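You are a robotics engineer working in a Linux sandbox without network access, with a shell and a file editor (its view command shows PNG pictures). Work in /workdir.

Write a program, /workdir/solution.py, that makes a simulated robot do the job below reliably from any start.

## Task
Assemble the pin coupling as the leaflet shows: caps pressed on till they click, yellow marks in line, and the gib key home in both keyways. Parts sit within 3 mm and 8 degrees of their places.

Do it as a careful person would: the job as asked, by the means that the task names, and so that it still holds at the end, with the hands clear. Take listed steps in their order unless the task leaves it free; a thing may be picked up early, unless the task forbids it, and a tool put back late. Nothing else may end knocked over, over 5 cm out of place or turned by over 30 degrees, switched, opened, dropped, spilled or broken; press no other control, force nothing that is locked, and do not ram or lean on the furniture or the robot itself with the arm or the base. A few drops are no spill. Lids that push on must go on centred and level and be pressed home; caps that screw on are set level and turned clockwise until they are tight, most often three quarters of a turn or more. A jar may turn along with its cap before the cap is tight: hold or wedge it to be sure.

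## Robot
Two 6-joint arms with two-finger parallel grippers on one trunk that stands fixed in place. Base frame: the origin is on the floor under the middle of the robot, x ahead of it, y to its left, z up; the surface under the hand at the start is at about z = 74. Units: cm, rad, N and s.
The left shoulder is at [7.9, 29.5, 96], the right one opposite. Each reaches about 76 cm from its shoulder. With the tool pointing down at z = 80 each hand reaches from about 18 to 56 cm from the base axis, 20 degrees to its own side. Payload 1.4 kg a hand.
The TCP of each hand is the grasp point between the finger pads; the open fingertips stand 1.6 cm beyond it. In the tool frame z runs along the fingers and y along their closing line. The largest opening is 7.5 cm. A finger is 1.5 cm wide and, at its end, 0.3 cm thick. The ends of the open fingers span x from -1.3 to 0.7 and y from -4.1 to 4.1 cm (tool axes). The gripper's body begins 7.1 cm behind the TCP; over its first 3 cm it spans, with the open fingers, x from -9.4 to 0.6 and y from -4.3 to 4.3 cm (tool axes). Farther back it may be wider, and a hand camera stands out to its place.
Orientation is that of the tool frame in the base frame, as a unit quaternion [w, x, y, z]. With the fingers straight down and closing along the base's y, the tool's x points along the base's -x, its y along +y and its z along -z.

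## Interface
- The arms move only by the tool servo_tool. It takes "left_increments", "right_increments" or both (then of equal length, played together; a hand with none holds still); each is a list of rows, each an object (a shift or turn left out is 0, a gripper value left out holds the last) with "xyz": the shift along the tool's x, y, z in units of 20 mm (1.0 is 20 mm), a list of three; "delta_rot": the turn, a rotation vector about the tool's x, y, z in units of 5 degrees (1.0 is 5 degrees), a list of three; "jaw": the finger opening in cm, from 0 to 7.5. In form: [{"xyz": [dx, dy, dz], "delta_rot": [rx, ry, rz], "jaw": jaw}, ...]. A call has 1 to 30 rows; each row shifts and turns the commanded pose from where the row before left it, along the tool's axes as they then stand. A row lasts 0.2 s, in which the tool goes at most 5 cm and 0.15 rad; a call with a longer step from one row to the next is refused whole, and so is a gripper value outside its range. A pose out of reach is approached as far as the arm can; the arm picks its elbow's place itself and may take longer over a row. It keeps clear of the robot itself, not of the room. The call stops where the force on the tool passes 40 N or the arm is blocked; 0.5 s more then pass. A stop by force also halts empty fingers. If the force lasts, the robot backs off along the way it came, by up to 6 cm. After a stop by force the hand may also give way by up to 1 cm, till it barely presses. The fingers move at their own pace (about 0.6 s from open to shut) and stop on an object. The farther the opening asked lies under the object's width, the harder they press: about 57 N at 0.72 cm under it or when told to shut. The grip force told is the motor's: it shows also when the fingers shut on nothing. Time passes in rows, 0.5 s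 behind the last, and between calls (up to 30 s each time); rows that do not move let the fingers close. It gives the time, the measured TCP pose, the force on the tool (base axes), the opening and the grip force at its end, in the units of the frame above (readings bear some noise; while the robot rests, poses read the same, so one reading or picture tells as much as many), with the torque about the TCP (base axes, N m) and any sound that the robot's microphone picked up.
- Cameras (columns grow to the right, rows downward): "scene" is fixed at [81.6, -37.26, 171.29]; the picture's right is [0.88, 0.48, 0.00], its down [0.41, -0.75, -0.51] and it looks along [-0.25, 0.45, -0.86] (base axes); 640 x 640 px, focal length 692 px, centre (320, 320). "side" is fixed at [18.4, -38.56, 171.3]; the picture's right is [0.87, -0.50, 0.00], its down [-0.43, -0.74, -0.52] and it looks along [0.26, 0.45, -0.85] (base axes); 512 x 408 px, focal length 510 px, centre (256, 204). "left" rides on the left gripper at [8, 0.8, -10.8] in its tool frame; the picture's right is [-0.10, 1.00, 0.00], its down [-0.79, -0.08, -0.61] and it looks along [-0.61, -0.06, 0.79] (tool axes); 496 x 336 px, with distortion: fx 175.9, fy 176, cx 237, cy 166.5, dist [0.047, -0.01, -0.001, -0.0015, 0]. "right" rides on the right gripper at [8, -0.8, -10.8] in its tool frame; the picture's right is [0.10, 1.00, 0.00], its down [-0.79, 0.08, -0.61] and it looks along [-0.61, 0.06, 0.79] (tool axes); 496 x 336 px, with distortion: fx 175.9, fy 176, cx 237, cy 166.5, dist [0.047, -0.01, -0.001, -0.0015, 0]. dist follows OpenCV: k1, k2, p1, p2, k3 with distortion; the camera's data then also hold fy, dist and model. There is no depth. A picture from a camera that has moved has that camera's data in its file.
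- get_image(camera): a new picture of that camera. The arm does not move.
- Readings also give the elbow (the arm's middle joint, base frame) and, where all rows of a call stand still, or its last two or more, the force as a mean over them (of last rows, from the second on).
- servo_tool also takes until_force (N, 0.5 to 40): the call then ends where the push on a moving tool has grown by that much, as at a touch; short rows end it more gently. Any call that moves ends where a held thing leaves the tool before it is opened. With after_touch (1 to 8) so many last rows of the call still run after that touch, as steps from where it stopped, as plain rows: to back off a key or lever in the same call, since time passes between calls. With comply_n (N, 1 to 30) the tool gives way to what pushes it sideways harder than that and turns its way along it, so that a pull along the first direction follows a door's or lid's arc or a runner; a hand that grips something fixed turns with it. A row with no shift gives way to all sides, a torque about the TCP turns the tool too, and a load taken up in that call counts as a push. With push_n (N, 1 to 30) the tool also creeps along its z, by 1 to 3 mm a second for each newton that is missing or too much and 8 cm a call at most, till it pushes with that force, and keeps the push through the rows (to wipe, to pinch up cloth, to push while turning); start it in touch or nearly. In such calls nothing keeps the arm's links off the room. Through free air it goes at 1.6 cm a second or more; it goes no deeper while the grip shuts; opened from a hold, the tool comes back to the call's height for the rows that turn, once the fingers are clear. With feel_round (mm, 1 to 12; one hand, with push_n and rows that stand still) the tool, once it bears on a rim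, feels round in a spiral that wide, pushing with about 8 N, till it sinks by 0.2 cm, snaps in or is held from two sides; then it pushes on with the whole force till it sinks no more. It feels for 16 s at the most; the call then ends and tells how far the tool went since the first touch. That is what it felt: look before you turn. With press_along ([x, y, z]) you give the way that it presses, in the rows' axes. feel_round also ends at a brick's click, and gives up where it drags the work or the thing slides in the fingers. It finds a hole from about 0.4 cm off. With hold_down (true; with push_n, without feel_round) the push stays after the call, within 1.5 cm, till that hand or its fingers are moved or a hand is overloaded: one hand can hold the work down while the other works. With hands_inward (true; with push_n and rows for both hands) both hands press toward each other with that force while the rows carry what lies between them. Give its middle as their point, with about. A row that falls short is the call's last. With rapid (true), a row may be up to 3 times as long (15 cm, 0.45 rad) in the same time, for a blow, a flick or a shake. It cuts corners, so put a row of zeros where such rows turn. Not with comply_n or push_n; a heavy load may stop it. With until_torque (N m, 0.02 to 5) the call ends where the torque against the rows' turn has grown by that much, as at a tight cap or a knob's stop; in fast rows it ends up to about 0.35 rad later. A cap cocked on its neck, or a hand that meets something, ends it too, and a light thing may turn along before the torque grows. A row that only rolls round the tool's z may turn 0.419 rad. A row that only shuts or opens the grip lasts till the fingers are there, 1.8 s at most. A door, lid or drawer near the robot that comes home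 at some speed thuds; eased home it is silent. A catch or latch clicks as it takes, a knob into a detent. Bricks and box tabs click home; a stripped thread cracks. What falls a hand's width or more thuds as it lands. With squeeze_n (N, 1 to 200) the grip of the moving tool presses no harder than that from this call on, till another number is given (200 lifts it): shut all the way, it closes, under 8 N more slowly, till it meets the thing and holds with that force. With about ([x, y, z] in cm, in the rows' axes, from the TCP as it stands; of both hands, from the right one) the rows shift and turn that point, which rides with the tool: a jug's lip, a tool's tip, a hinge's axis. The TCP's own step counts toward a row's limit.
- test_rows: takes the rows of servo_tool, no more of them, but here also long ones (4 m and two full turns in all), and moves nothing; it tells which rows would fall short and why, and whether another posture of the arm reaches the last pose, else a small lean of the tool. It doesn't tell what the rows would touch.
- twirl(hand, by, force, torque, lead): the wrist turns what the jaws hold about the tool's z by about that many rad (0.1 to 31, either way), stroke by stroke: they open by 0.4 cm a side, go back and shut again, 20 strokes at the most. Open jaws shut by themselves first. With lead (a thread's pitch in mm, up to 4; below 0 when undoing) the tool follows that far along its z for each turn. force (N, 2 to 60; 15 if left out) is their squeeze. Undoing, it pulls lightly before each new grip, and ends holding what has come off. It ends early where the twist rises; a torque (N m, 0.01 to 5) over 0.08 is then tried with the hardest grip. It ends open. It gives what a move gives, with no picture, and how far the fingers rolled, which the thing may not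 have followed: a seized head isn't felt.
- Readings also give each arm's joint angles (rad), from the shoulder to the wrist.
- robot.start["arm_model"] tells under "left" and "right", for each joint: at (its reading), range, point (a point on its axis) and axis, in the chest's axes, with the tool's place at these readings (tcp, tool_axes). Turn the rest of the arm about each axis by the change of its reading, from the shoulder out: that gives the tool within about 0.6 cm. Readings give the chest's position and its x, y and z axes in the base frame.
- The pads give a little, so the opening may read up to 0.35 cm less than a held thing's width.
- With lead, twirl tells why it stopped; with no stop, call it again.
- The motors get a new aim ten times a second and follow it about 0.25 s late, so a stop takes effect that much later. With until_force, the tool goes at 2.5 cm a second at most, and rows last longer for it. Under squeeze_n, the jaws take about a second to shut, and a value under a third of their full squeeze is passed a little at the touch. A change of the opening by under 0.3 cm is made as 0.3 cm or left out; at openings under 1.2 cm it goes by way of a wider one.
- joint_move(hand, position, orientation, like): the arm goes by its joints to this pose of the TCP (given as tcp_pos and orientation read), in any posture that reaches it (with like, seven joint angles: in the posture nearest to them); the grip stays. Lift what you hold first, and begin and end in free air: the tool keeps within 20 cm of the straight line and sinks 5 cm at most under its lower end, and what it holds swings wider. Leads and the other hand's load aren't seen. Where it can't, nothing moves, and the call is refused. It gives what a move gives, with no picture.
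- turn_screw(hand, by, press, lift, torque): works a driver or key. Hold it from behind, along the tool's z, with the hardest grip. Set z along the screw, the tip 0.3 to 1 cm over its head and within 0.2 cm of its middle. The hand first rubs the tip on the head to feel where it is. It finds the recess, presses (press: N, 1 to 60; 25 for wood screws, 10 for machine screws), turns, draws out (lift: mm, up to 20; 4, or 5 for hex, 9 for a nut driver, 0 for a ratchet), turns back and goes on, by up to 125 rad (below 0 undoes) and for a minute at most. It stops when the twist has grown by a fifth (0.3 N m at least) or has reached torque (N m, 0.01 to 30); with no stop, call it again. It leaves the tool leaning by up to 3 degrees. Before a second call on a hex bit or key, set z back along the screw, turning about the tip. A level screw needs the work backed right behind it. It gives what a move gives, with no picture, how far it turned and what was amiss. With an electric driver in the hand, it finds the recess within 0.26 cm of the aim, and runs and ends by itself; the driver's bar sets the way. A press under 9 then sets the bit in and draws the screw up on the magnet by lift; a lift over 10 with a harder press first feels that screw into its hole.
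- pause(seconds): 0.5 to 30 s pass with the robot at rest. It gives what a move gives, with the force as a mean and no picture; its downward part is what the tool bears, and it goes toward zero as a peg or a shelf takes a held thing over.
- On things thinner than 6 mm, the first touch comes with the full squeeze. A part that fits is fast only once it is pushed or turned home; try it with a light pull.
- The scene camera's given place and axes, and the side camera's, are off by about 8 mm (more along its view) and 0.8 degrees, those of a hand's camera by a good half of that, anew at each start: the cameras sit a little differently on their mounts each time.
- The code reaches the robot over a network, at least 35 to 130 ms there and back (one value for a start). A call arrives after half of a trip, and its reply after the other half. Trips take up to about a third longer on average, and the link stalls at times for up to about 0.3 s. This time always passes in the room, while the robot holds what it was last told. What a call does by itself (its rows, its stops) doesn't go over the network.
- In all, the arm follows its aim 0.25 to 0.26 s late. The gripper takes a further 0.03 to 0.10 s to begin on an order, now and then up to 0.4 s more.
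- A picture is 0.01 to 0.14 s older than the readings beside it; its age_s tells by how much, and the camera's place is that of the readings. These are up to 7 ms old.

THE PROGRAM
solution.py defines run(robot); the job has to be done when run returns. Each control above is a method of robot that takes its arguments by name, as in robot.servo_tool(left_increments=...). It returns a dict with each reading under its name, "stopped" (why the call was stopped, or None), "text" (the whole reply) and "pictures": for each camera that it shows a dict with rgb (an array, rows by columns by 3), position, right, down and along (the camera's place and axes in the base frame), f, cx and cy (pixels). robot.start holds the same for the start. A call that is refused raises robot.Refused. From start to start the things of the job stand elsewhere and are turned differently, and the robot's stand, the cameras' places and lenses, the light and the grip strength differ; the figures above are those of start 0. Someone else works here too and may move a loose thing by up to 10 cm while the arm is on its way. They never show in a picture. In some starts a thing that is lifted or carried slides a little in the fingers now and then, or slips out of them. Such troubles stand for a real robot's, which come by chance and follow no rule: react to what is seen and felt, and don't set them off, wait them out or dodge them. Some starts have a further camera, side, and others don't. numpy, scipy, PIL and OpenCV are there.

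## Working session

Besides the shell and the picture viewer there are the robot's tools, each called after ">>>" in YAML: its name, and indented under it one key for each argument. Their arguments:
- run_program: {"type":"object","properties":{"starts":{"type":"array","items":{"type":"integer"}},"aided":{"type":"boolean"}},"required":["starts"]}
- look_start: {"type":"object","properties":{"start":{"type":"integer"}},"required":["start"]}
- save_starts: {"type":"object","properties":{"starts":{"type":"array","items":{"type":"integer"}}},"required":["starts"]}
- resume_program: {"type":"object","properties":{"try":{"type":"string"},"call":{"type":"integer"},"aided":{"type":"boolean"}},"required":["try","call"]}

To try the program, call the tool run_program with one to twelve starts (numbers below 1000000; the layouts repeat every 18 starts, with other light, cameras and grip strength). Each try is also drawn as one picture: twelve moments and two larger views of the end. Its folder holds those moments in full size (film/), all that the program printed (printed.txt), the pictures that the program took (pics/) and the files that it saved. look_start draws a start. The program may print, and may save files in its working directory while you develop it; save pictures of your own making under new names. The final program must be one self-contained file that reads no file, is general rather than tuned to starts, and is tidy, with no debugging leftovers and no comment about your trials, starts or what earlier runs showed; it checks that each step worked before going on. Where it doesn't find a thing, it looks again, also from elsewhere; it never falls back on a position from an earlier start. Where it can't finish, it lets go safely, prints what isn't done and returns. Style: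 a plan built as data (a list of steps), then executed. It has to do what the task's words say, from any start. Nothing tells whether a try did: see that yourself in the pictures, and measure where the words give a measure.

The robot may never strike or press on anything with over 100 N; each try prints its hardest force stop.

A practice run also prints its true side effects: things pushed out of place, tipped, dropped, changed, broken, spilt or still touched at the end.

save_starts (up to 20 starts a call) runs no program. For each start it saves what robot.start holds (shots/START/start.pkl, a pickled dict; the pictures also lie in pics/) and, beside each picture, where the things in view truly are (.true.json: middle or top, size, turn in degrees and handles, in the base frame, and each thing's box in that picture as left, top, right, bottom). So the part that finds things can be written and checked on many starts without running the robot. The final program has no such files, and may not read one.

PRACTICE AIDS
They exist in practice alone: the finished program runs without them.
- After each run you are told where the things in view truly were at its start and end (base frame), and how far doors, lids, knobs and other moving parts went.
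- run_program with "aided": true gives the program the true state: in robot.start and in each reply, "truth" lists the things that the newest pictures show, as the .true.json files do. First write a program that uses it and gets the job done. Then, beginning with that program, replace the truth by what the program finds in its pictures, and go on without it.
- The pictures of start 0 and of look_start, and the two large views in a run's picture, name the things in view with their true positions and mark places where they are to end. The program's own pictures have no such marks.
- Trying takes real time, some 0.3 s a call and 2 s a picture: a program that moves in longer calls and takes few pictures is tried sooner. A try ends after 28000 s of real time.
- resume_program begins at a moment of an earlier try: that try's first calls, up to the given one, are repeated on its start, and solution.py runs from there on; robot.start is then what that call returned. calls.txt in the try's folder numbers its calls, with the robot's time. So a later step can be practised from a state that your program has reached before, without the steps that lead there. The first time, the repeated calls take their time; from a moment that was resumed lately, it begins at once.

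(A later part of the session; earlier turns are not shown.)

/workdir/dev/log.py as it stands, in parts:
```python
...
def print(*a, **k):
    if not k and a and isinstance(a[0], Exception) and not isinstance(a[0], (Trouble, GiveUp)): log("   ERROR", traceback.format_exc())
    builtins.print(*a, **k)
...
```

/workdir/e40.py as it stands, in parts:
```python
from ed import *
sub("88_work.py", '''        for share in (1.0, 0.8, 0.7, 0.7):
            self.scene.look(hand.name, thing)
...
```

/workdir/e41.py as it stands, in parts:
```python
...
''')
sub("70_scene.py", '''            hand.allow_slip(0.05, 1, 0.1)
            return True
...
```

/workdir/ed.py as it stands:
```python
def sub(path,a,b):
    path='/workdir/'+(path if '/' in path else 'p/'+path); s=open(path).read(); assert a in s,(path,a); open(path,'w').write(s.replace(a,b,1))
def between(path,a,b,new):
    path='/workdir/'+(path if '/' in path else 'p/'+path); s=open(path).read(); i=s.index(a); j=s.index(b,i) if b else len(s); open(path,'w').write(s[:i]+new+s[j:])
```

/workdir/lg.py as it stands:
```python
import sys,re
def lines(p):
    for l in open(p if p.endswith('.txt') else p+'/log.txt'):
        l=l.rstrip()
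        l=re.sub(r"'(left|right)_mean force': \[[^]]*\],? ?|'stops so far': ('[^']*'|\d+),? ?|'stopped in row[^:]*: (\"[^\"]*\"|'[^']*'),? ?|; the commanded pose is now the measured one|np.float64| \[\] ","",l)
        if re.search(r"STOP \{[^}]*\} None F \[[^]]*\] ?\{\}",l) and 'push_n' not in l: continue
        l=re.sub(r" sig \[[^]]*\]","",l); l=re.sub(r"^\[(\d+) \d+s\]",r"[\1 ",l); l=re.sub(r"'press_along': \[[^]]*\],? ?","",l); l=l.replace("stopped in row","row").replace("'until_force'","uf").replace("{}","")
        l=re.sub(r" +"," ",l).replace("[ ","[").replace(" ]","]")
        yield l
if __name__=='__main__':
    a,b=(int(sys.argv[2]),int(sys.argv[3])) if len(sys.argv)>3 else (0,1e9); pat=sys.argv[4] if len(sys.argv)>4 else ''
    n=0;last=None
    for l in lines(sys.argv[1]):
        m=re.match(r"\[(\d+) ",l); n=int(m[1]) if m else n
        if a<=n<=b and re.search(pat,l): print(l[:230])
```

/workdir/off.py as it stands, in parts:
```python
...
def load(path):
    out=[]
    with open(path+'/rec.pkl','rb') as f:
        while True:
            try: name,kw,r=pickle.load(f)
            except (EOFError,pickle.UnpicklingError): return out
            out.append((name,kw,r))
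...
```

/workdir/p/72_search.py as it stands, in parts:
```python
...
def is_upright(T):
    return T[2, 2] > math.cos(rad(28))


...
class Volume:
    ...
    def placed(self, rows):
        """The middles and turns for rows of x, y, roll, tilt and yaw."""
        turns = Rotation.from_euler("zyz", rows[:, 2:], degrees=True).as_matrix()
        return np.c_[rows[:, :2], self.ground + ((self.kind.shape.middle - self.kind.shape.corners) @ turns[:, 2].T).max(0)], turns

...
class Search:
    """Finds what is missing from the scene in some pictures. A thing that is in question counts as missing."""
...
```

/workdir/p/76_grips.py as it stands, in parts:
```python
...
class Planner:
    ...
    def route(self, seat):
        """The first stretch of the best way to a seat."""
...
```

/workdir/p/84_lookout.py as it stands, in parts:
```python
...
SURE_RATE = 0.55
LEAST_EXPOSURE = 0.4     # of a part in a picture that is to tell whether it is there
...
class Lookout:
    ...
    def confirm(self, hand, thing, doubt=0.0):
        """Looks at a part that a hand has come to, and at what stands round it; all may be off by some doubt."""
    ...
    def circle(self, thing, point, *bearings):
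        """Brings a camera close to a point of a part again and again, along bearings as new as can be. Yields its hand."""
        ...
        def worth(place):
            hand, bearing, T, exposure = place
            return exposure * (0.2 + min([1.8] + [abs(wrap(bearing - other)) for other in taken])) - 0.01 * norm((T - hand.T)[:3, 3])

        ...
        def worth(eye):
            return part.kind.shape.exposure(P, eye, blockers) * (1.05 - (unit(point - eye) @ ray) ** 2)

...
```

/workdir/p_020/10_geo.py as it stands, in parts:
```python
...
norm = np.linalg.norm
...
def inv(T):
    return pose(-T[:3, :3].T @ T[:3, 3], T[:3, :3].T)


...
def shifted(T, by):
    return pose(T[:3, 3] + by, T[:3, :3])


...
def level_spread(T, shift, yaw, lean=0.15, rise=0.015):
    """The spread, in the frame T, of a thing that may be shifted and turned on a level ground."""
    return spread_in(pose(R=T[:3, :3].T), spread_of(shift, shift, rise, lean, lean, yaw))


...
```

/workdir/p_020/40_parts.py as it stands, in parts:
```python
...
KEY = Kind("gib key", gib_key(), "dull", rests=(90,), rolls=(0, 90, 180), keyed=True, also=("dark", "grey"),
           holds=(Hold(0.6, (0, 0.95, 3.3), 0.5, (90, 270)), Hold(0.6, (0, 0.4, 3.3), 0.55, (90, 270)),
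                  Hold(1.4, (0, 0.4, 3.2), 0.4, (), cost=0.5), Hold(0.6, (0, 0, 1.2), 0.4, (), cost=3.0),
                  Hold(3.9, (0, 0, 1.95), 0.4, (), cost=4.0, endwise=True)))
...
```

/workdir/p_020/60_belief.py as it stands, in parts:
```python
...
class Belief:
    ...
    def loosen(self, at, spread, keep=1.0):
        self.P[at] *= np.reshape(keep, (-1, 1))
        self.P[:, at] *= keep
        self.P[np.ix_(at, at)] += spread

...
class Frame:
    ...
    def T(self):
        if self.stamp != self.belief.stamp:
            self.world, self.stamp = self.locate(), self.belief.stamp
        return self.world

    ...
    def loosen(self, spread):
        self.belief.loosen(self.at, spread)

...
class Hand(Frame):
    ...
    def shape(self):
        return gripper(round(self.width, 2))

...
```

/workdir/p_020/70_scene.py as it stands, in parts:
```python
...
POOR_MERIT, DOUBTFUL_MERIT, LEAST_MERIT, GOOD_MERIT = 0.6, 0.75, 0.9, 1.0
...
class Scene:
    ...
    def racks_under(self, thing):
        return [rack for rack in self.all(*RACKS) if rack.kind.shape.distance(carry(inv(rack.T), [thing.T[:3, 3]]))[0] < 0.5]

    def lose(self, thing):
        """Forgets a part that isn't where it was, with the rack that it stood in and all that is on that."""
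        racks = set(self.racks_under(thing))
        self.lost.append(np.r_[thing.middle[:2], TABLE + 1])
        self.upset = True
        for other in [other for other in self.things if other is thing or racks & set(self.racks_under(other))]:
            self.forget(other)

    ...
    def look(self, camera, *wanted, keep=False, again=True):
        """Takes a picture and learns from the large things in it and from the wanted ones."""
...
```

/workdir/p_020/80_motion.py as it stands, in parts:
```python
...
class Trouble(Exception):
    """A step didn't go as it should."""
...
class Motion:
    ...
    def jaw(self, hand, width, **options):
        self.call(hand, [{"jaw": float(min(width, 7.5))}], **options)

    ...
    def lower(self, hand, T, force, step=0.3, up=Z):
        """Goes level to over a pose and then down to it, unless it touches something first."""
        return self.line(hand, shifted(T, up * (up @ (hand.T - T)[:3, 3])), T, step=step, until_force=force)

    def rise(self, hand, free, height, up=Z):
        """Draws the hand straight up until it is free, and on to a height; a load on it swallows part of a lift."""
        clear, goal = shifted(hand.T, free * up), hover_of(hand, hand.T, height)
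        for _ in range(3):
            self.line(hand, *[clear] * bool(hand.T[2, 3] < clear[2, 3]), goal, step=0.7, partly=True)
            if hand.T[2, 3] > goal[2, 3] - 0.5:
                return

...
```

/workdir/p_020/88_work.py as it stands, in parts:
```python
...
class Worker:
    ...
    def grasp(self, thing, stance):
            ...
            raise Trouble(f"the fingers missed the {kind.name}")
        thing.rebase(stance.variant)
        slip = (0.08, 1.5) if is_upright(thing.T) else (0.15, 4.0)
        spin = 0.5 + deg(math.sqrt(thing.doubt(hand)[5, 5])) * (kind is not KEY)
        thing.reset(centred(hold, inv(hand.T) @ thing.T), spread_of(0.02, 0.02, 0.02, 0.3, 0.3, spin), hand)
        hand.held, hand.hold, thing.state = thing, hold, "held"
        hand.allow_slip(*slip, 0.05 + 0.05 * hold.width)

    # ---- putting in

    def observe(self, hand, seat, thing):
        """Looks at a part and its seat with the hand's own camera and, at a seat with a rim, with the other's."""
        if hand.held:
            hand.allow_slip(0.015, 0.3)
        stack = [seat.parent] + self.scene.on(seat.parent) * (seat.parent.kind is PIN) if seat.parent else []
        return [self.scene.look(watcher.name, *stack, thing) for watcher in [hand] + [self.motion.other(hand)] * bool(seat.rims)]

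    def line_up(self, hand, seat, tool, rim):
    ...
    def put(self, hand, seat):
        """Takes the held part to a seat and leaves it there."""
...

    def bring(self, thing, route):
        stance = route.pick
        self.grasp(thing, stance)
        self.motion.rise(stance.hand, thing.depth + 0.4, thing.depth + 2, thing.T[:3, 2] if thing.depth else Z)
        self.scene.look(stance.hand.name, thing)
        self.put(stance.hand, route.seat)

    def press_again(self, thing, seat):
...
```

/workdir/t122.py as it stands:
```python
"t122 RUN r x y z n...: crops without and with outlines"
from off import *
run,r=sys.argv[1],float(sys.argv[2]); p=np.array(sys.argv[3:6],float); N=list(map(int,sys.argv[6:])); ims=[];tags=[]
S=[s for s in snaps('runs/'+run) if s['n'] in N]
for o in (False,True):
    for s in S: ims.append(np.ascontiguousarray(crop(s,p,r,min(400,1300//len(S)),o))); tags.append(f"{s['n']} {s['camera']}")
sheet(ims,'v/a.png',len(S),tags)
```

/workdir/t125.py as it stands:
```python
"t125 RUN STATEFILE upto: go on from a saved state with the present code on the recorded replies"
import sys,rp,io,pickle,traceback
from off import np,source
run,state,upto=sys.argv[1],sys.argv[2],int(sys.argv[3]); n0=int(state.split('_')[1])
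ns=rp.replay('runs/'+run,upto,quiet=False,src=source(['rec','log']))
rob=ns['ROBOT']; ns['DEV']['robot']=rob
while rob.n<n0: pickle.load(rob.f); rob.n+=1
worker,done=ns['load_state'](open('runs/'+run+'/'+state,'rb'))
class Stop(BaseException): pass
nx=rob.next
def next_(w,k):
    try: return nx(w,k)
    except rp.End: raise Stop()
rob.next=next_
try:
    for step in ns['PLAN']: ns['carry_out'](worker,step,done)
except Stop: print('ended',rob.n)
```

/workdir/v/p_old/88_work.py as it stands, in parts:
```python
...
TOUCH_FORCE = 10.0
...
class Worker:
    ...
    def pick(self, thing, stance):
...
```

```bash
cd /workdir && cat > t135.py <<'EOF'
"t135 BATCH...: how far the racks went; their fits in the first look after each pick from a rack"
import sys,glob,numpy as np,pickle
def metas(run):
    f=open(run+'/meta.pkl','rb')
    while True:
        try: yield pickle.load(f)
        except Exception: return
for b in sys.argv[1:]:
  for run in sorted(glob.glob(f'runs/{b}_*')):
    first,last,prev,out={}, {},None,[]
    for m in metas(run):
        for t in m['things']:
            if 'rack' in t['kind'] and t['fit'] and t['fit'][1]>0.5: first.setdefault(t['kind'],t['T']); last[t['kind']]=(m['n'],t['T'])
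        held=[t for t in m['things'] if t['state']=='held']
        if held and prev:
            was=[t for t in prev['things'] if t['id']==held[0]['id'] and t['state']=='loose']
            for r in [t for t in m['things'] if 'rack' in t['kind']] if was else ():
                p=np.linalg.inv(r['T'])@was[0]['T'][:,3]
                if abs(p[0])<9.5 and abs(p[1])<2.3: out.append('%s:%s'%(held[0]['kind'][:3],'%.2f/%.0f'%r['fit'][1:] if r['fit'] else 'NONE@%d'%m['n']))
        prev=m
    print(run[5:],' '.join('%s %.1f/%.0f@%d'%(k[:3],np.linalg.norm((last[k][1]-first[k])[:3,3]),np.degrees(np.arccos(min(1,abs(last[k][1][:3,0]@first[k][:3,0])))),last[k][0]) for k in sorted(first)),'|',' '.join(out))
EOF
python3 -W ignore t135.py 017 019 020 | cut -c1-250; python3 - <<'EOF'
import cv2,glob,numpy as np
fs=sorted(glob.glob('/workdir/runs/020_start149/film/[01]*.png'))
cv2.imwrite('/workdir/v/a.png',np.hstack([cv2.imread(fs[0]),cv2.imread(fs[-1])]))
EOF
```

```text
017_start124 key 0.1/0@790 pin 0.1/0@790 was 0.2/0@790 | was:0.91/2 was:0.91/1 was:0.93/2 was:0.93/1 gib:0.89/3
017_start125 key 0.2/0@744 pin 0.1/0@744 was 0.1/0@744 | was:0.89/1 was:0.89/1 was:0.91/4 was:0.91/1 gib:0.90/1
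017_start126 key 0.1/0@792 pin 0.3/0@792 was 0.4/0@792 | was:0.94/2 was:0.94/0 was:0.93/12 was:0.96/0 gib:0.88/13 gib:0.82/1
017_start127 key 0.2/1@988 pin 0.1/0@988 was 0.0/0@988 | was:0.94/1 was:0.93/1 was:0.94/1 was:0.96/1 gib:0.88/17 gib:0.89/2
017_start128 key 0.2/0@703 pin 0.2/0@703 was 0.2/0@703 | was:0.90/0 was:0.88/1 was:0.92/1 was:0.91/1 gib:0.80/9
017_start129 key 0.0/0@917 pin 0.1/0@920 was 0.1/0@920 | was:0.90/2 was:0.88/2 was:0.91/1 was:0.91/0
017_start130 key 0.0/0@963 pin 0.0/0@963 was 0.1/0@963 | was:0.92/1 was:0.92/1 was:0.92/3 was:0.88/7 gib:0.85/6
017_start131 key 0.1/0@754 pin 0.1/0@754 was 0.1/0@754 | was:0.85/1 was:0.89/3 was:0.93/1 was:0.92/1 gib:0.84/1
017_start132 key 0.1/0@862 pin 0.1/0@862 was 0.1/0@862 | was:0.84/5 was:0.88/2 was:0.93/1 was:0.90/1 gib:0.92/4 gib:0.85/2
017_start133 key 0.1/0@806 pin 0.1/0@806 was 0.1/0@806 | was:0.90/2 was:0.87/1 was:0.88/2 was:0.90/2 gib:0.87/2
017_start134 key 0.4/0@798 pin 0.1/0@797 was 0.2/0@797 | was:0.83/4 was:0.91/1 was:0.90/1 was:0.90/12 gib:0.87/6
017_start135 key 0.1/0@994 pin 0.0/0@994 was 0.2/0@994 | was:0.94/1 was:0.95/1 was:0.95/1 was:0.89/6
019_start136 key 0.2/0@1069 pin 0.1/0@1069 was 0.2/0@1069 | was:0.91/1 was:0.91/4 was:0.93/1 was:0.94/1 gib:0.92/13 gib:0.79/11
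019_start137 key 0.1/0@1340 pin 1.0/0@1340 was 0.5/0@1340 | pin:0.94/3 was:0.91/1 was:0.89/3 was:0.87/5 was:0.94/1 gib:0.92/24 gib:0.79/2 gib:0.82/3 gib:0.84/1
019_start138 key 0.1/0@1920 pin 0.0/0@1911 was 0.1/0@1911 | was:0.92/0 was:0.92/0 was:0.93/0 was:0.95/1 was:0.95/2
019_start139 key 0.1/0@756 pin 0.1/0@756 was 0.1/0@756 | was:0.93/1 was:0.91/7 was:0.93/1 was:0.94/1 gib:0.89/3 gib:0.92/5
019_start140 key 0.1/1@802 pin 0.1/0@799 was 0.2/0@802 | was:0.89/3 was:0.89/12 was:0.91/0 was:0.91/1 gib:0.82/15
019_start141 key 0.0/0@975 pin 0.7/1@975 was 0.2/0@975 | was:0.90/2 was:0.89/1 was:0.93/1 was:0.92/2 gib:0.91/1 gib:0.86/2 gib:0.87/6
019_start142 key 0.1/0@769 pin 0.1/0@769 was 0.0/0@769 | was:0.92/2 was:0.94/3 was:0.94/1 was:0.95/1 gib:0.86/6
019_start143 key 0.1/0@915 pin 0.1/0@915 was 0.1/0@915 | was:0.89/1 was:0.90/1 was:0.91/7 was:0.91/4 gib:0.90/3
019_start144 key 0.1/0@820 pin 0.1/0@820 was 0.1/0@820 | was:0.92/1 was:0.93/0 was:0.93/2 was:0.96/1 gib:0.86/20 gib:0.92/3 gib:0.84/1
019_start145 key 0.0/0@266 pin 0.0/0@266 was 0.0/0@266 | 
019_start146 key 0.1/0@726 pin 0.0/0@726 was 0.0/0@726 | was:0.91/2 was:0.92/1 was:0.94/1 was:0.90/0 gib:0.83/1
019_start147 key 0.2/0@821 pin 0.1/0@821 was 0.1/0@821 | was:0.89/0 was:0.90/1 was:0.93/1 was:0.93/2 gib:0.88/19
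020_start148 key 0.1/0@324 pin 0.1/0@324 was 0.1/0@324 | 
020_start149 key 0.1/0@840 pin 0.1/0@839 was 0.2/0@840 | was:0.88/6 was:0.91/1 was:0.93/1 was:0.94/2 gib:0.90/2
020_start150 key 0.2/0@850 pin 0.0/0@850 was 0.0/0@850 | was:0.85/1 was:0.90/2 was:0.92/1 was:0.89/0 gib:0.88/16 gib:0.92/3
020_start151 key 0.1/0@683 pin 0.0/0@856 was 0.0/0@856 | was:0.90/1 was:0.90/1 was:0.89/2 was:0.88/1 gib:NONE@686
020_start152 key 0.1/0@828 pin 0.0/0@827 was 0.1/0@828 | was:0.91/0 was:0.92/0 was:0.93/0 was:0.94/2 gib:0.87/1
020_start153 key 0.1/0@773 pin 0.0/0@773 was 0.0/0@773 | was:0.95/1 was:0.95/1 was:0.94/1 was:0.94/1 gib:0.92/6 gib:0.91/2
020_start154 key 0.1/0@165 pin 0.1/0@165 was 0.1/0@165 | 
020_start155 key 0.2/0@693 pin 0.1/0@693 was 0.1/0@693 | was:0.89/0 was:0.93/3 was:0.95/2 was:0.94/0 gib:0.85/12
020_start156 key 0.0/0@906 pin 0.1/0@906 was 0.1/0@906 | was:0.92/0 was:0.90/5 was:0.92/1 was:0.95/1 gib:0.89/1 gib:0.85/3
020_start157 key 0.0/0@774 pin 0.1/0@774 was 0.2/0@774 | was:0.91/1 was:0.91/2 was:0.93/10 was:0.91/1 gib:0.87/4 gib:0.93/4
020_start158 key 0.1/0@627 pin 0.1/0@627 was 0.1/0@627 | was:0.89/1 was:0.88/9 was:0.92/22 was:0.92/1
020_start159 key 0.2/0@859 pin 0.1/0@856 was 0.1/0@859 | was:0.93/1 was:0.90/1 was:0.93/0 was:0.94/1 gib:0.92/0 gib:0.84/3
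```

View /workdir/v/a.png

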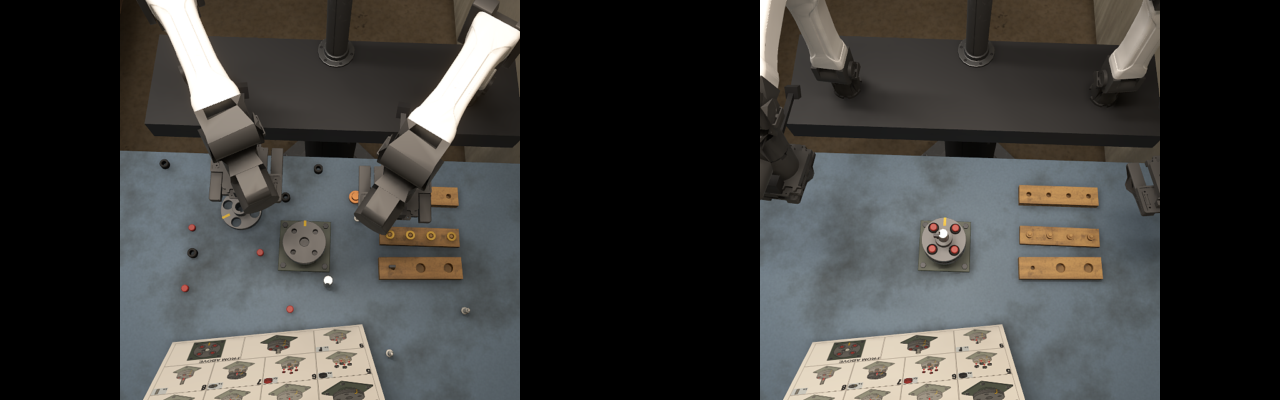

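```bash
cd /workdir && cat > e45.py <<'EOF'
from ed import sub, between
sub('88_work.py', '''    def bring(self, thing, route):
        stance = route.pick
        self.grasp(thing, stance)
        self.motion.rise(stance.hand, thing.depth + 0.4, thing.depth + 2, thing.T[:3, 2] if thing.depth else Z)
        self.scene.look(stance.hand.name, thing)
        self.put(stance.hand, route.seat)
''', '''    def bring(self, thing, route):
        self.grasp(thing, route.pick)
        self.lift(thing, route.pick)
        self.put(route.pick.hand, route.seat)
''')
sub('88_work.py', '''    # ---- putting in
''', '''    def lift(self, thing, stance):
        """Lifts a gripped part. If it binds in its rack and takes that along, both are set down again."""
        hand, start, racks = stance.hand, stance.hand.T, self.scene.racks_under(thing) if thing.depth else []
        self.motion.rise(hand, thing.depth + 0.4, thing.depth + 2, thing.T[:3, 2] if thing.depth else Z)
        for rack in racks:
            rack.loosen(level_spread(rack.T, 0.15, 0.8, 0, 0))
        view = self.scene.look(hand.name, thing)
        if any(rack not in view.seen or view.seen[rack].rate < SURE_RATE for rack in racks):
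            self.motion.lower(hand, shifted(start, -0.3 * Z), TOUCH_FORCE + 6)
            self.scene.lose(thing, racks)
            hand.held = None
            self.motion.jaw(hand, stance.opening)
            self.motion.rise(hand, 1.0, stance.lift)
            raise Trouble(f"the {thing.kind.name} binds in its rack")

    # ---- putting in
''')
sub('70_scene.py', '''    def lose(self, thing):
        """Forgets a part that isn't where it was, with the rack that it stood in and all that is on that."""
        racks = set(self.racks_under(thing))
''', '''    def lose(self, thing, racks=()):
        """Forgets a part that isn't where it was, with the rack that it stood in and all that is on that."""
        racks = {*racks, *self.racks_under(thing)}
''')
EOF
python3 e45.py; cat build.py; sed -n '/^def level_spread/,/^def /p' p/10_geo.py p/60_belief.py | head -12; python3 -W ignore lg.py runs/020_start152 50 215 | grep -v 'obs off' | cut -c1-220 | head -60
```

```text
import sys,glob,os
def source(dev=()):
    s=''.join(open(f).read() for f in sorted(glob.glob('/workdir/'+os.environ.get('PDIR','p')+'/*.py')))
    return s+''.join('\n\n'+open(f'/workdir/dev/{d}.py').read() for d in dev)
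if __name__=='__main__':
    s=source(sys.argv[1:]); compile(s,'solution.py','exec'); open('/workdir/solution.py','w').write(s); print(s.count('\n'),'lines')
def level_spread(T, shift, yaw, lean=0.15, rise=0.015):
    """The spread, in the frame T, of a thing that may be shifted and turned on a level ground."""
    return spread_in(pose(R=T[:3, :3].T), spread_of(shift, shift, rise, lean, lean, yaw))


@lru_cache(maxsize=300)
def disc(radius, step):
[53 judge 1.7 [1.76, 1.47] at [0.43 0.33 0.81] lean 0
[53 STEP pin 1
[53 PICK pin [44.28 -21.26 74.79] right tilt 5 head -60 open 2.4 cost 0.5
[56 confirm [44.26 -21.21 74.78] rate/sur (0.36, 0.1)
[58 forget pin [44.26 -21.22 74.78]
[58 TROUBLE the pin isn't where it was
[69 FOUND ('pin', array([77.57, -35.12, 74.72]), 'axis', array([0.94, 0.3 , -0.15]), 0.86, [None, None, None])
[69 FOUND ('gib key', array([70.32, -35.34, 74.73]), 'axis', array([-0.95, 0.21, -0.22]), 1.07, [None, 0.44, None])
[69 FOUND ('pin', array([44.3 , -21.27, 77.04]), 'axis', array([-0., -0., 1.]), 1.16, [0.49, 0.32, None])
[69 FOUND ('gib key', array([74.06, -36.06, 74.84]), 'axis', array([-0.82, -0.48, 0.32]), 1.09, [None, 0.52, None])
[69 FOUND ('gib key', array([43.8 , 22.68, 74.3]), 'axis', array([-0.19, -0.98, -0.]), 1.25, [None, None, 0.39])
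[69 FOUND ('gib key', array([28.42, 20.95, 74.7]), 'axis', array([-1. , -0.04, 0.]), 1.43, [None, None, 0.44])
[69 SEARCHED [('upper ', [41, -56], 1.8), ('lower ', [41, -16], 1.7), ('leafle', [65, -13], 1.7), ('pin ra', [28, 11], 1.9), ('washer', [36, 10], 2.0), ('key ra', [49, 11], 1.9), ('washer', [37, 13], 1.4), ('washer', [38
[76 forget pin [44.29 -21.28 74.79]
[76 INSPECTED ('pin', array([44.35, -21.3 , 77.05]), 'axis', array([-0., -0., 1.]), 1.66, [0.67, 0.73, 0.65])
[76 PICK pin [50.97 -11.01 73.97] right tilt 15 head 30 open 2.4 cost 0.4
[78 confirm [51.02 -10.99 73.98] rate/sur (0.68, 0.1)
[80 confirm [51.02 -11. 73.99] rate/sur (0.75, 0.6)
[85 picked w 0.86 grip err mm/deg [0.29 -0. 0.74 -0. 0.1 -0.19]
[87 PUT pin [43.42 -13.83 77.85] (1.3,) lower half
[89 watch from [-16.22 28.66 10.44] right tilt 15 head 30
[98 STOP {uf: 8.0} row 9 (right hand): force F [2.4 1.1 1.1]
[100 insert -> True {'feel': False}
[104 judge 1.27 [1.56, 0.3] at [0.32 -0.19 0.19] lean 2
[106 judge 1.5 [1.5] at [0.29 -0.12 0.34] lean 1
[106 STEP pin 2
[106 PICK pin [44.36 -21.3 74.8] right tilt 5 head -60 open 2.4 cost 0.5
[108 forget pin [44.36 -21.3 74.8]
[108 TROUBLE the pin isn't where it was
[119 forget gib key [72.19 -36.16 75.18]
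[119 forget gib key [75.43 -34.79 74.21]
[119 forget gib key [44.57 24.48 74.3]
[119 forget gib key [30.37 20.99 74.3]
[119 FOUND ('pin', array([73.1 , -35.82, 74.95]), 'axis', array([-0.93, -0.32, 0.18]), 0.76, [None, None, None])
[119 FOUND ('pin', array([44.3 , -21.29, 77.04]), 'axis', array([0., -0., 1.]), 1.34, [0.53, 0.33, None])
[119 FOUND ('washer', array([36.98, -15.44, 79.4]), 'axis', array([-0., -0., 1.]), 1.1, [0.26, None, 0.39])
[119 SEARCHED [('upper ', [41, -56], 1.8), ('lower ', [41, -16], 1.7), ('leafle', [65, -13], 1.7), ('pin ra', [28, 11], 1.9), ('washer', [36, 10], 2.0), ('key ra', [49, 11], 1.9), ('washer', [37, 12], 1.3), ('washer', [3
[125 forget pin [44.3 -21.29 74.79]
[125 INSPECTED ('pin', array([44.34, -21.33, 77.04]), 'axis', array([0., -0., 1.]), 1.71, [0.64, 0.87, 0.7])
[131 forget pin [75.19 -35.12 74.54]
[131 INSPECTED None
[131 PICK pin [30.67 -10.22 74.01] right tilt 15 head 45 open 2.4 cost 0.2
[133 confirm [30.7 -10.24 74.01] rate/sur (0.68, 0.1)
[135 confirm [30.7 -10.24 74.02] rate/sur (0.7, 0.1)
[140 picked w 0.87 grip err mm/deg [0.16 0. 0.36 0. -0.05 0.02]
[142 PUT pin [43.42 -18.64 77.85] (1.3,) lower half
[144 watch from [8.86 31.9 10.4] right tilt 15 head -0
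[153 STOP {uf: 8.0} row 10 (right hand): force F [4.2 1. 2.4]
[155 insert -> True {'feel': False}
[159 judge 1.43 [1.58, 0.93] at [0.2 -0.18 0.58] lean 1
[161 judge 1.58 [1.58] at [0.27 -0.19 0.52] lean 1
[161 STEP pin 3
[161 PICK pin [44.34 -21.34 74.79] right tilt 5 head -60 open 2.4 cost 0.5
[164 confirm [45.09 -20.05 74.79] rate/sur (0.96, 6.3)
[166 confirm [44.99 -20.1 74.8] rate/sur (0.36, 4.6)
[167 STOP {uf: 14.0} row 5 (right hand): force F [1.8 -0.1 1.8]
[169 STOP {uf: 14.0} row 2 (right hand): force F [2.4 -0.3 1.3]
[171 STOP {uf: 14.0} row 3 (right hand): force F [3.4 0. 2.3]
[173 STOP {uf: 14.0} row 2 (right hand): force F [1.3 0.1 0.2]
[175 STOP {uf: 14.0} row 2 (right hand): force F [2. 0. 1.]
```

```bash
cd /workdir && python3 -W ignore lg.py runs/020_start152 175 215 | grep -v 'obs off' | cut -c1-220 | head -14; python3 -W ignore t122.py 020_start152 5 44.34 -21.34 77 56 58 108 164 166 168 176 2>&1 | tail -5
```

```text
[175 STOP {uf: 14.0} row 2 (right hand): force F [2. 0. 1.]
[177 TROUBLE the fingers missed the pin
[184 forget pin [44.98 -20.09 74.78]
[184 INSPECTED ('pin', array([44.32, -21.3 , 77.05]), 'axis', array([-0., -0., 1.]), 1.63, [0.68, 0.66, 0.68])
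[184 PICK pin [62.5 22.56 73.99] left tilt 33 head -0 open 2.4 cost 0.7
[186 confirm [62.17 22.72 73.97] rate/sur (0.53, 2.1)
[188 confirm [62.2 22.72 73.96] rate/sur (0.53, 0.2)
[193 picked w 0.87 grip err mm/deg [-0.15 -0. 0.9 -0. 0.1 -0.43]
[195 PUT pin [38.62 -13.83 77.86] (1.3,) lower half
[198 watch from [14.96 -26.24 16.86] left tilt 32 head -59
[210 STOP {uf: 8.0} row 10 (left hand): force F [-0.6 2.8 1.8]
[212 insert -> True {'feel': False}
```

View /workdir/v/a.png

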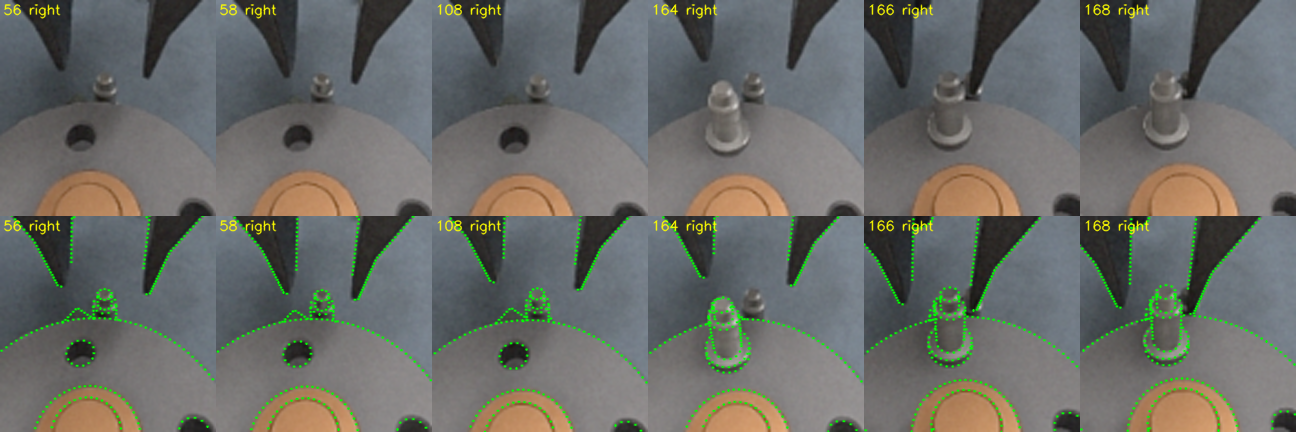

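```bash
cd /workdir && sed -n '/^class Outline/,$p' p/50_view.py | head -230; sed -n '/def exposure/,/^$/p' p/30_shape.py
```

```text
class Outline:
    points: np.ndarray    # in the shape's frame
    uv: np.ndarray
    normals: np.ndarray
    weights: np.ndarray
    share: float          # how much of it is in view

    def thinned(self, most):
        some = np.linspace(0, len(self.uv) - 1, min(most, len(self.uv))).astype(int)
        return Outline(self.points[some], self.uv[some], self.normals[some], self.weights[some], self.share)


@dataclass
class Fit:
    T: np.ndarray
    seen: np.ndarray      # the pose in the camera's frame that suits the picture best; it may be off along the line of sight
    H: np.ndarray         # what the picture tells of a twist from the expected pose: H twist = g
    g: np.ndarray
    rate: float           # how well the edges agree
    surprise: float       # the squared distance from the expected pose, in deviations
    loose: bool           # whether it had to be sought over more than a few pixels
    line: Outline


class View:
    """One picture and the frame of its camera."""

    def __init__(self, picture, frame):
        self.rgb, self.frame = picture["rgb"], frame
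        self.size = np.array(self.rgb.shape[1::-1])
        self.f = np.array([picture["f"], picture.get("fy", picture["f"])])
        self.c = np.array([picture["cx"], picture["cy"]]) - 0.5
        self.dist = np.array(picture.get("dist", np.zeros(5)), float)
        self.table_colour, self.fields, self.robot, self.seen = None, {}, [], {}
        self.amiss = False     # whether nothing in it, not even the lower half, is where it should be

    @property
    def eye(self):
        return self.frame.T[:3, 3]

    def robot_shapes(self):
        return [(shape, self.frame.T @ at) for shape, at in self.robot]

    def depth(self, points):
        return (points - self.eye) @ self.frame.T[:3, 2]

    def pixels(self, points):
        """Where points of the base frame show; those behind or far beside the camera go outside the picture."""
        q = (points - self.eye) @ self.frame.T[:3, :3]
        depth = np.maximum(np.maximum(q[..., 2], 1e-6), np.hypot(q[..., 0], q[..., 1]) / 2.2)
        x, y = q[..., 0] / depth, q[..., 1] / depth
        r2 = x * x + y * y
        k1, k2, p1, p2, k3 = self.dist
        g = 1 + r2 * (k1 + r2 * (k2 + r2 * k3))
        return np.stack([x * g + 2 * p1 * x * y + p2 * (r2 + 2 * x * x),
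                         y * g + 2 * p2 * x * y + p1 * (r2 + 2 * y * y)], -1) * self.f + self.c

    def on_plane(self, uv, z):
        K = np.array([[self.f[0], 0, self.c[0]], [0, self.f[1], self.c[1]], [0, 0, 1]])
        flat = cv2.undistortPoints(np.array(uv, float).reshape(-1, 1, 2), K, self.dist).reshape(-1, 2)
        rays = np.c_[flat, np.ones(len(flat))] @ self.frame.T[:3, :3].T
        return self.eye + rays * ((z - self.eye[2]) / np.minimum(rays[:, 2], -1e-3))[:, None]

    def scale(self, point):
        """Pixels to a centimetre at that point."""
        return self.f[0] / max(self.depth(point), 0.7 * norm(point - self.eye), 1.0)

    def shows(self, uv, margin=2):
        u, v = uv[..., 0], uv[..., 1]
        return (u >= margin) & (v >= margin) & (u < self.size[0] - margin - 1) & (v < self.size[1] - margin - 1)

    @staticmethod
    def read(image, uv, how=cv2.INTER_LINEAR, border=cv2.BORDER_REPLICATE):
        """The values of a packed image between its pixels."""
        grid = np.asarray(uv, np.float32).reshape(-1, uv.shape[-2], 2)
        return cv2.remap(image, grid, None, how, borderMode=border).reshape(*uv.shape[:-1], *image.shape[2:]) / np.float32(ONE)

    def paint(self, placed, grow=0):
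        """The mask of some shapes at their poses, grown by some pixels."""
        mask = np.zeros(self.rgb.shape[:2], np.uint8)
        for shape, T in placed:
            for solid in shape.solids:
                corners = carry(T, solid.corners)
                if (self.depth(corners) > 0.3).sum() > 2:
                    uv = np.round(self.pixels(corners[self.depth(corners) > 0.3]) * 8).astype(np.int32)
                    cv2.fillConvexPoly(mask, cv2.convexHull(uv), 1, shift=3)
        return cv2.dilate(mask, cv2.getStructuringElement(cv2.MORPH_ELLIPSE, (2 * grow + 1,) * 2)) > 0

    def balance(self, covered, colours):
        """Takes the table's colour as the measure of all others. It is added to those that the camera's earlier
        pictures gave, and their middle one is taken if it is unlike them."""
        uv = np.mgrid[4:self.size[0]:8, 4:self.size[1]:8].reshape(2, -1).T
        p = self.on_plane(uv, TABLE)
        uv = uv[(abs(p[:, 0] - 52) < 22) & (abs(p[:, 1]) < 52) & ~covered[uv[:, 1], uv[:, 0]]]
        if len(uv) > 40:
            samples = cv2.blur(self.rgb.astype(np.float32), (5, 5))[uv[:, 1], uv[:, 0]] + 1
            samples = samples[samples[:, 0] >= 0.4 * np.percentile(samples[:, 0], 70)]
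            colours.append(np.median(samples[blueness(samples) > 0.93 * np.percentile(blueness(samples), 85)], axis=0))
        colours = colours or [self.rgb.mean((0, 1))]
        usual, last = sorted(colours, key=blueness)[len(colours) // 2], colours[-1]
        self.table_colour = last if 0.93 < blueness(last) / blueness(usual) < 1.1 and last[0] > 0.4 * usual[0] else usual

    def balanced(self):
        """The picture in shares of the table's colour."""
        return self.rgb / self.table_colour.astype(np.float32)

    @cached_property
    def tones(self):
        """Brightness and two hue channels, in which shadows on the table hardly show."""
        r, g, b = np.moveaxis(self.balanced(), -1, 0)
        return packed(np.dstack([(r + g + b) / 3, 0.8 * (2 * r - g - b), 0.8 * (g - b)]))

    @cached_property
    def colours(self):
        """For each colour's name, how surely each pixel has it; "any" is all that is not the table.
        "warmth" tells how much less blue than the table it is."""
        r, g, b = np.moveaxis(np.log(cv2.GaussianBlur(self.balanced(), (0, 0), 0.8) + 0.073), -1, 0)
        shade, hue = 0.07 - (r + g + b) / 3, (g - b) / np.maximum(r - b, 0.3)
        glare = (self.rgb[..., 0] > 250) * ramp(self.rgb[..., 0].astype(np.float32) - self.rgb[..., 2], 20, 40)
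        vivid = np.maximum(ramp(r - b, 0.42, 0.62), glare)
        red = vivid * ramp(r - g - 0.6 * (r - b), 0.0, 0.12)
        other = np.maximum(ramp(2 * r - g - b, 0.09, 0.19), ramp(shade, 0.9, 1.2))
        fringe = np.minimum(*(cv2.dilate(image, np.ones((7, 7))) for image in (vivid, 1 - other)))     # where the two blur together
        plain, thin = (1 - vivid) * (1 - fringe), ramp(cv2.morphologyEx(shade, cv2.MORPH_TOPHAT, np.ones((13, 13))), 0.12, 0.24)
        maps = {"warmth": 2 * r - g - b, "any": other, "red": red, "tan": vivid - red, "yellow": vivid * ramp(hue, 0.61, 0.645),
                "dull": plain * np.maximum(other, thin), "grey": plain * other * ramp(shade, 1.2, 0.9),
                "dark": (1 - vivid) * other * ramp(shade, 0.55, 0.85)}
        return {name: packed(image) for name, image in maps.items()}

    def field(self, blur):
        """Edge strength (0 to 1) times the cosine and sine of twice the edge normal's angle."""
        if blur not in self.fields:
            if blur:
                self.fields[blur] = packed(cv2.GaussianBlur(self.field(0) / np.float32(ONE), (0, 0), blur) * math.sqrt(1 + 0.5 * blur ** 2))
            else:
                soft = cv2.GaussianBlur(self.tones / np.float32(ONE), (0, 0), 0.7)
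                gx, gy = (cv2.Sobel(soft, -1, i, 1 - i) / (8 * soft[..., :1] + 2.2) for i in (1, 0))
                a, b = (gx * gx - gy * gy).sum(2), 2 * (gx * gy).sum(2)
                power = (gx * gx + gy * gy).sum(2)
                self.fields[0] = packed(np.dstack([a, b]) / (power + 0.017 ** 2 + 3 * np.median(power))[..., None])
        return self.fields[blur]

    def sees(self, points, blockers):
        seen = self.shows(self.pixels(points))
        for shape, T in blockers if seen.any() else ():
            back = inv(T)
            seen[seen] = ~shape.hides(carry(back, points[seen]), carry(back, self.eye), shape.slack)
        return seen

    def before(self, shape, T, placed):
        """Those of the placed shapes that may stand in the way of a shape at T."""
        middle = carry(T, shape.middle)
        return [(other, where) for other, where in placed if other.may_hide(where, self.eye, middle, shape.radius + 0.5)]

    def shown(self, fit):
        return self.frame.T @ fit.seen

    def outline(self, shape, T, blockers, spacing=1.5, shown=None):
        """The edges in view of a shape at T, in the pixels that they have at the pose shown."""
        step = max(spacing / self.scale(T[:3, 3]), 0.06)
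        points, tangents, weights = shape.edges(carry(inv(T), self.eye), step)
        seen = self.sees(carry(T, points), blockers)
        uv, ahead = self.pixels(carry(T if shown is None else shown, [points[seen], points[seen] + 0.01 * tangents[seen]]))
        return Outline(points[seen], uv, unit(ahead - uv)[:, ::-1] * (-1, 1), weights[seen], seen.sum() / max(len(seen), 1))

    def support(self, line, uv=None, blur=0):
        """How well the picture's edges follow an outline at each of its points: about 1 at best, 0 by chance."""
        field = self.read(self.field(blur), line.uv if uv is None else uv, border=cv2.BORDER_CONSTANT)
        x, y = line.normals.T.astype(np.float32)
        return field[..., 0] * (x * x - y * y) + field[..., 1] * (2 * x * y)

    def agreement(self, line, uv=None, blur=0):
        return self.support(line, uv, blur) @ line.weights / max(line.weights.sum(), 1.0)

    def nearest_edges(self, line, reach):
        """The distance along each normal to the likeliest edge, and that edge's contrast."""
        s = np.arange(-reach - 1, reach + 1.01, 0.25)
        across = line.uv[:, None] + s[None, :, None] * line.normals[:, None]
        beside = (line.normals[:, ::-1] * (1, -1))[:, None]
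        profile = self.read(self.tones, np.stack([across + k * beside for k in (-0.8, 0, 0.8)]), cv2.INTER_CUBIC).mean(0)
        g, s = norm(profile[:, 4:] - profile[:, :-4], axis=2), s[2:-2]
        peak = (g[:, 1:-1] >= g[:, :-2]) & (g[:, 1:-1] >= g[:, 2:])
        merit = peak * g[:, 1:-1] ** 0.4 * np.exp(-0.5 * (s[1:-1] / reach) ** 2)
        i, k = merit.argmax(1) + 1, np.arange(len(g))
        a, b, c = g[k, i - 1], g[k, i], g[k, i + 1]
        return s[i] + np.clip(0.125 * (a - c) / np.minimum(a - 2 * b + c, -1e-8), -0.25, 0.25), b * (merit.max(1) > 0)

    def closeness(self, line):
        """The share of an outline that is within a fraction of a pixel of an edge, where there is one."""
        off, contrast = self.nearest_edges(line, 1.5)
        weights = line.weights * np.minimum(contrast / 0.09, 1) ** 2
        return weights @ np.exp(-0.5 * (off / EDGE_NOISE) ** 2) / (weights.sum() + 1)

    def flow(self, T, points):
        """How the pixels of points in the frame T move with a twist of that frame: points by 2 by 6."""
        uv = self.pixels(carry(T, points + 0.01 * np.eye(4, 3)[:, None]))
        shift = np.moveaxis(uv[:3] - uv[3], 0, -1) / 0.01
        return np.concatenate([shift, np.cross(points[:, None], shift)], -1)

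    def pull(self, T, line, reach):
        """The normal equations, in a twist of T, that draw an outline onto the picture's edges."""
        off, contrast = self.nearest_edges(line, reach)
        J = np.einsum("nk,nkj->nj", line.normals, self.flow(T, line.points))
        w = line.weights * np.minimum(contrast / 0.09, 1) ** 2 / (1 + (off / (0.4 * reach)) ** 2)
        w *= 2 / math.sqrt(len(w)) / EDGE_NOISE ** 2
        return J.T @ (J * w[:, None]), J.T @ (w * off)

    def sweep(self, T, line, spread):
        """The best place for an outline among those that spread allows, and its agreement there."""
        line, centre = line.thinned(70), line.points.mean(0)
        flow = self.flow(T, np.vstack([centre, line.points]))
        doubt = flow[0] @ spread @ flow[0].T + 0.2 * np.eye(2)
        reach = math.sqrt(np.linalg.eigvalsh(doubt)[1])
        blur = 1.0 if reach < 4 else 2.0
        offsets = disc(min(round(3.5 * reach), 40), blur)
        far = (offsets @ np.linalg.inv(doubt) * offsets).sum(1)
        twists, far = offsets[far < 12.5] @ np.linalg.solve(doubt, flow[0] @ spread), far[far < 12.5]
        moves = twists.astype(np.float32) @ flow[1:].reshape(-1, 6).T.astype(np.float32)
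        scores = self.agreement(line, line.uv.astype(np.float32) + moves.reshape(len(far), -1, 2), blur) - 0.01 * far
        return T @ twist(twists[scores.argmax()]), scores.max()

    def fit(self, shape, T, spread, blockers):
        """Fits a shape that is expected at T, with spread as the covariance in its frame."""
        line = self.outline(shape, T, blockers, 2.5)
        if len(line.uv) < 8:
            return None
        ray = line.points.mean(0) - carry(inv(T), self.eye)
        ray = np.r_[ray, 0, 0, 0] * shape.fuzz / max(norm(line.uv.std(0)), 1.0)
        blind = np.outer(ray, ray)
        expected, spread = spread, spread + blind + spread_of(*[0.01] * 3, *[0.1] * 3)
    def exposure(self, T, eye, placed):
        """The share of its edges that an eye sees past some placed shapes when it is at T."""
        points, middle = carry(T, self.edges(carry(inv(T), eye), 0.25)[0]), carry(T, self.middle)
        seen = np.ones(len(points), bool)
        for other, where in placed:
            if other.may_hide(where, eye, middle, self.radius):
                seen &= ~other.hides(carry(inv(where), points), carry(inv(where), eye), other.slack)
        return seen.mean()
```

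```bash
cd /workdir && python3 -W ignore lg.py runs/020_start152 212 250 | grep -v 'obs off' | cut -c1-220 | head -14; python3 -W ignore lg.py runs/020_start152 355 370 | grep -v 'obs off' | cut -c1-220 | head; python3 -W ignore lg.py runs/020_start156 700 790 | grep -v 'obs off' | cut -c1-220 | head -30; grep -h -A3 'PICK pin .* 74\.[78]' runs/017_*/log.txt runs/019_*/log.txt | grep -v lying | cut -c1-200 | head -20
```

```text
[212 insert -> True {'feel': False}
[216 judge 1.34 [1.44, 0.97] at [0.01 0.03 0.45] lean 0
[218 judge 1.78 [1.78] at [-0.16 0.04 0.45] lean 0
[218 STEP pin 4
[218 PICK pin [44.32 -21.3 74.8] right tilt 5 head -60 open 2.4 cost 0.5
[221 confirm [44.27 -21.25 74.8] rate/sur (0.44, 0.0)
[223 confirm [44.27 -21.26 74.8] rate/sur (0.37, 0.3)
[228 picked w 0.86 grip err mm/deg [-1.24 0. 1.25 0. 0.33 0.25]
[230 PUT pin [38.61 -18.64 77.86] (1.3,) lower half
[232 watch from [-7.09 26.35 8.44] right tilt 6 head 15
[241 STOP {uf: 8.0} row 10 (right hand): force F [2. 0. 0.2]
[243 insert -> True {'feel': False}
[247 judge 1.56 [1.61, 1.46] at [0.01 -0.02 0.79] lean 0
[247 STEP washer 1
[361 judge 1.7 [1.84, 1.31] at [-0.1 -0.07 0.1] lean 0
[361 STEP washer 4
[361 PICK washer [37.81 17.3 75.95] right tilt 25 head 49 open 3.6 cost 0.8
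[362 TROUBLE no way for the right hand
[700 judge 1.75 [1.83, 1.49] at [-0.26 0.04 -0.77] lean 1
[700 STEP upper half
[700 PICK upper half [47.77 -22.05 73.98] right tilt 40 head -40 open 5.2 cost 0.8
[702 confirm [47.76 -22.25 73.99] rate/sur (0.75, 0.6)
[704 confirm [47.76 -22.24 74.] rate/sur (0.75, 0.8)
[709 picked w 3.75 grip err mm/deg [0. -0.85 0.69 -0.3 0. 0.33]
[712 PUT upper half [50.84 4.22 80.14] (2.75, 1.5) lower half
[713 forget upper half [49.96 -12.49 86.22]
[713 TROUBLE the upper half left the fingers
[724 FOUND ('upper half', array([47.91, -14.88, 75.69]), 'axis', array([0., -0., 1.]), 1.69, [0.82, 0.81, 0.5])
[724 SEARCHED [('lower ', [51, 4], 1.7), ('leafle', [73, -6], 1.7), ('pin ra', [38, 31], 1.9), ('washer', [47, 34], 2.0), ('key ra', [63, 23], 1.9), ('gib ke', [63, 17], 1.6), ('shaft', [49, 52], 1.5), ('upper ', [48, -1
[730 forget upper half [47.91 -14.87 74.]
[730 INSPECTED ('upper half', array([47.91, -14.86, 75.71]), 'axis', array([0., -0., 1.]), 1.77, [0.74, 0.77, 0.77])
[730 PICK upper half [47.9 -14.86 74.01] right tilt 25 head -79 open 5.2 cost 0.9
[733 confirm [47.89 -14.84 74.] rate/sur (0.74, 0.5)
[735 confirm [47.9 -14.85 73.99] rate/sur (0.73, 0.2)
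[740 picked w 3.77 grip err mm/deg [-0.2 -0.05 0.88 0.01 -0.04 -0.09]
[742 PUT upper half [50.86 4.22 80.13] (2.75, 1.5) lower half
[744 watch from [0.53 33.14 10.2] right tilt 25 head 15
[759 STOP {uf: 8.0} row 2 (right hand): force F [4.6 3.5 3.2]
[761 insert -> False {'feel': False}
[763 watch from [0.52 33.23 10.24] right tilt 25 head 15
[781 STOP {uf: 8.0} row 3 (right hand): force F [0.5 -0.3 0.8]
[784 STOP {uf: 13.0} row 12 (right hand): force F [-1.7 -1.9 4.8]
[786 insert -> True {'feel': True}
[790 judge 1.64 [1.67, 1.57] at [0.34 0.11 0.5] lean 0
[790 STEP shaft
[69 115s] PICK pin [ 45.34 -12.98  74.81]  right tilt 40 head 15 open 2.4 cost 1.1
[72 123s]   confirm [ 45.33 -12.96  74.84] rate/sur (0.74, 0.6) sig [0.87 0.32 0.53]
[74 124s]   confirm [ 45.31 -12.97  74.86] rate/sur (0.71, 0.5) sig [0.77 0.29 0.45]
[79 129s]  picked w 0.86 grip err mm/deg [ 0.64 -0.   -0.48 -0.    0.2  -0.04]
--
[366 566s] PICK pin [33.   14.11 74.72]  left tilt 25 head -31 open 2.4 cost 0.3
[368 571s]   confirm [33.01 14.03 74.74] rate/sur (0.74, 0.2) sig [0.25 0.32 0.31]
[370 573s]   confirm [32.99 14.03 74.75] rate/sur (0.75, 0.1) sig [0.22 0.27 0.24]
[375 578s]  picked w 0.89 grip err mm/deg [0.64 0.   0.77 0.   0.26 0.63]
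```

```bash
cd /workdir && cat > e46.py <<'EOF'
from ed import sub, between
between('84_lookout.py', '''    def confirm(self, hand, thing, doubt=0.0):''', '''    def circle(''', '''    def confirm(self, hand, thing, doubt=0.0):
        """Looks at a part that a hand has come to, and at what stands round it. All may be off by some doubt,
        but what is half hidden is sought more closely, as it is easily mistaken."""
        scene = self.scene
        near = [other for other in scene.near(thing.middle, 9) if other.state == "loose"]

        def exposure(other):
            return other.kind.shape.exposure(other.T, hand.camera.T[:3, 3], scene.placed(other))

        for other in near + scene.racks_under(thing):
            if not other.parent:
                off = doubt * (1 if other.depth or exposure(other) > 0.7 else 0.3)
                other.loosen(level_spread(other.T, off, (20 if other.kind is KEY else 4) * off, 0, 0.1 * off))
        view = scene.look(hand.name, thing, *near)
        rate, least = view.seen[thing].rate if thing in view.seen else 0.0, DOUBTFUL_MERIT if is_upright(thing.T) else GOOD_MERIT
        if exposure(thing) > LEAST_EXPOSURE and rate < SURE_RATE and Search(scene, [view], thing).worth()[0] < least:
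            scene.lose(thing)
            raise Trouble(f"the {thing.kind.name} isn't where it was")
        return view

''')
EOF
cat ed.py; python3 e46.py; sed -n '/def confirm/,/def circle/p' p/84_lookout.py | tail -8; timeout 300 python3 -W ignore t125.py 020_start152 state_161_pin3.pkl 170 2>&1 | tail -8 | cut -c1-200; ls *.py | grep -v -E '^(t|e)[0-9]'; grep -l STATE *.py | head
```

```text
def sub(path,a,b):
    path='/workdir/'+(path if '/' in path else 'p/'+path); s=open(path).read(); assert a in s,(path,a); open(path,'w').write(s.replace(a,b,1))
def between(path,a,b,new):
    path='/workdir/'+(path if '/' in path else 'p/'+path); s=open(path).read(); i=s.index(a); j=s.index(b,i) if b else len(s); open(path,'w').write(s[:i]+new+s[j:])
        view = scene.look(hand.name, thing, *near)
        rate, least = view.seen[thing].rate if thing in view.seen else 0.0, DOUBTFUL_MERIT if is_upright(thing.T) else GOOD_MERIT
        if exposure(thing) > LEAST_EXPOSURE and rate < SURE_RATE and Search(scene, [view], thing).worth()[0] < least:
            scene.lose(thing)
            raise Trouble(f"the {thing.kind.name} isn't where it was")
        return view

    def circle(self, thing, point, *bearings):
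[161 0s] STEP pin 3
[161 0s] PICK pin [ 44.34 -21.34  74.79]  right tilt 5 head -60 open 2.4 cost 0.5
[164 270s]   confirm [ 44.31 -21.29  74.79] rate/sur (0.48, 0.2) sig [0.26 0.32 0.37]
[166 272s]   confirm [ 44.3  -21.28  74.79] rate/sur (0.34, 0.4) sig [0.23 0.3  0.34]
[167 273s]    STOP {'until_force': 14.0} stopped in row 5 (right hand): force F [ 1.8 -0.1  1.8] [] {'stopped in row 5 (right hand)': "the force on the tool changed by as much as was asked; the comman
[169 275s]    STOP {'until_force': 14.0} stopped in row 2 (right hand): force F [ 2.4 -0.3  1.3] [] {'stopped in row 2 (right hand)': "the force on the tool changed by as much as was asked; the comman
ended 171
ana.py
build.py
cap.py
capi.py
dimfit.py
ed.py
lg.py
m1.py
off.py
plot.py
rp.py
solution.py
stack.py
tools.py
tr.py
e12.py
solution.py
t125.py
t126.py
t127.py
t128.py
t129.py
t132.py
```

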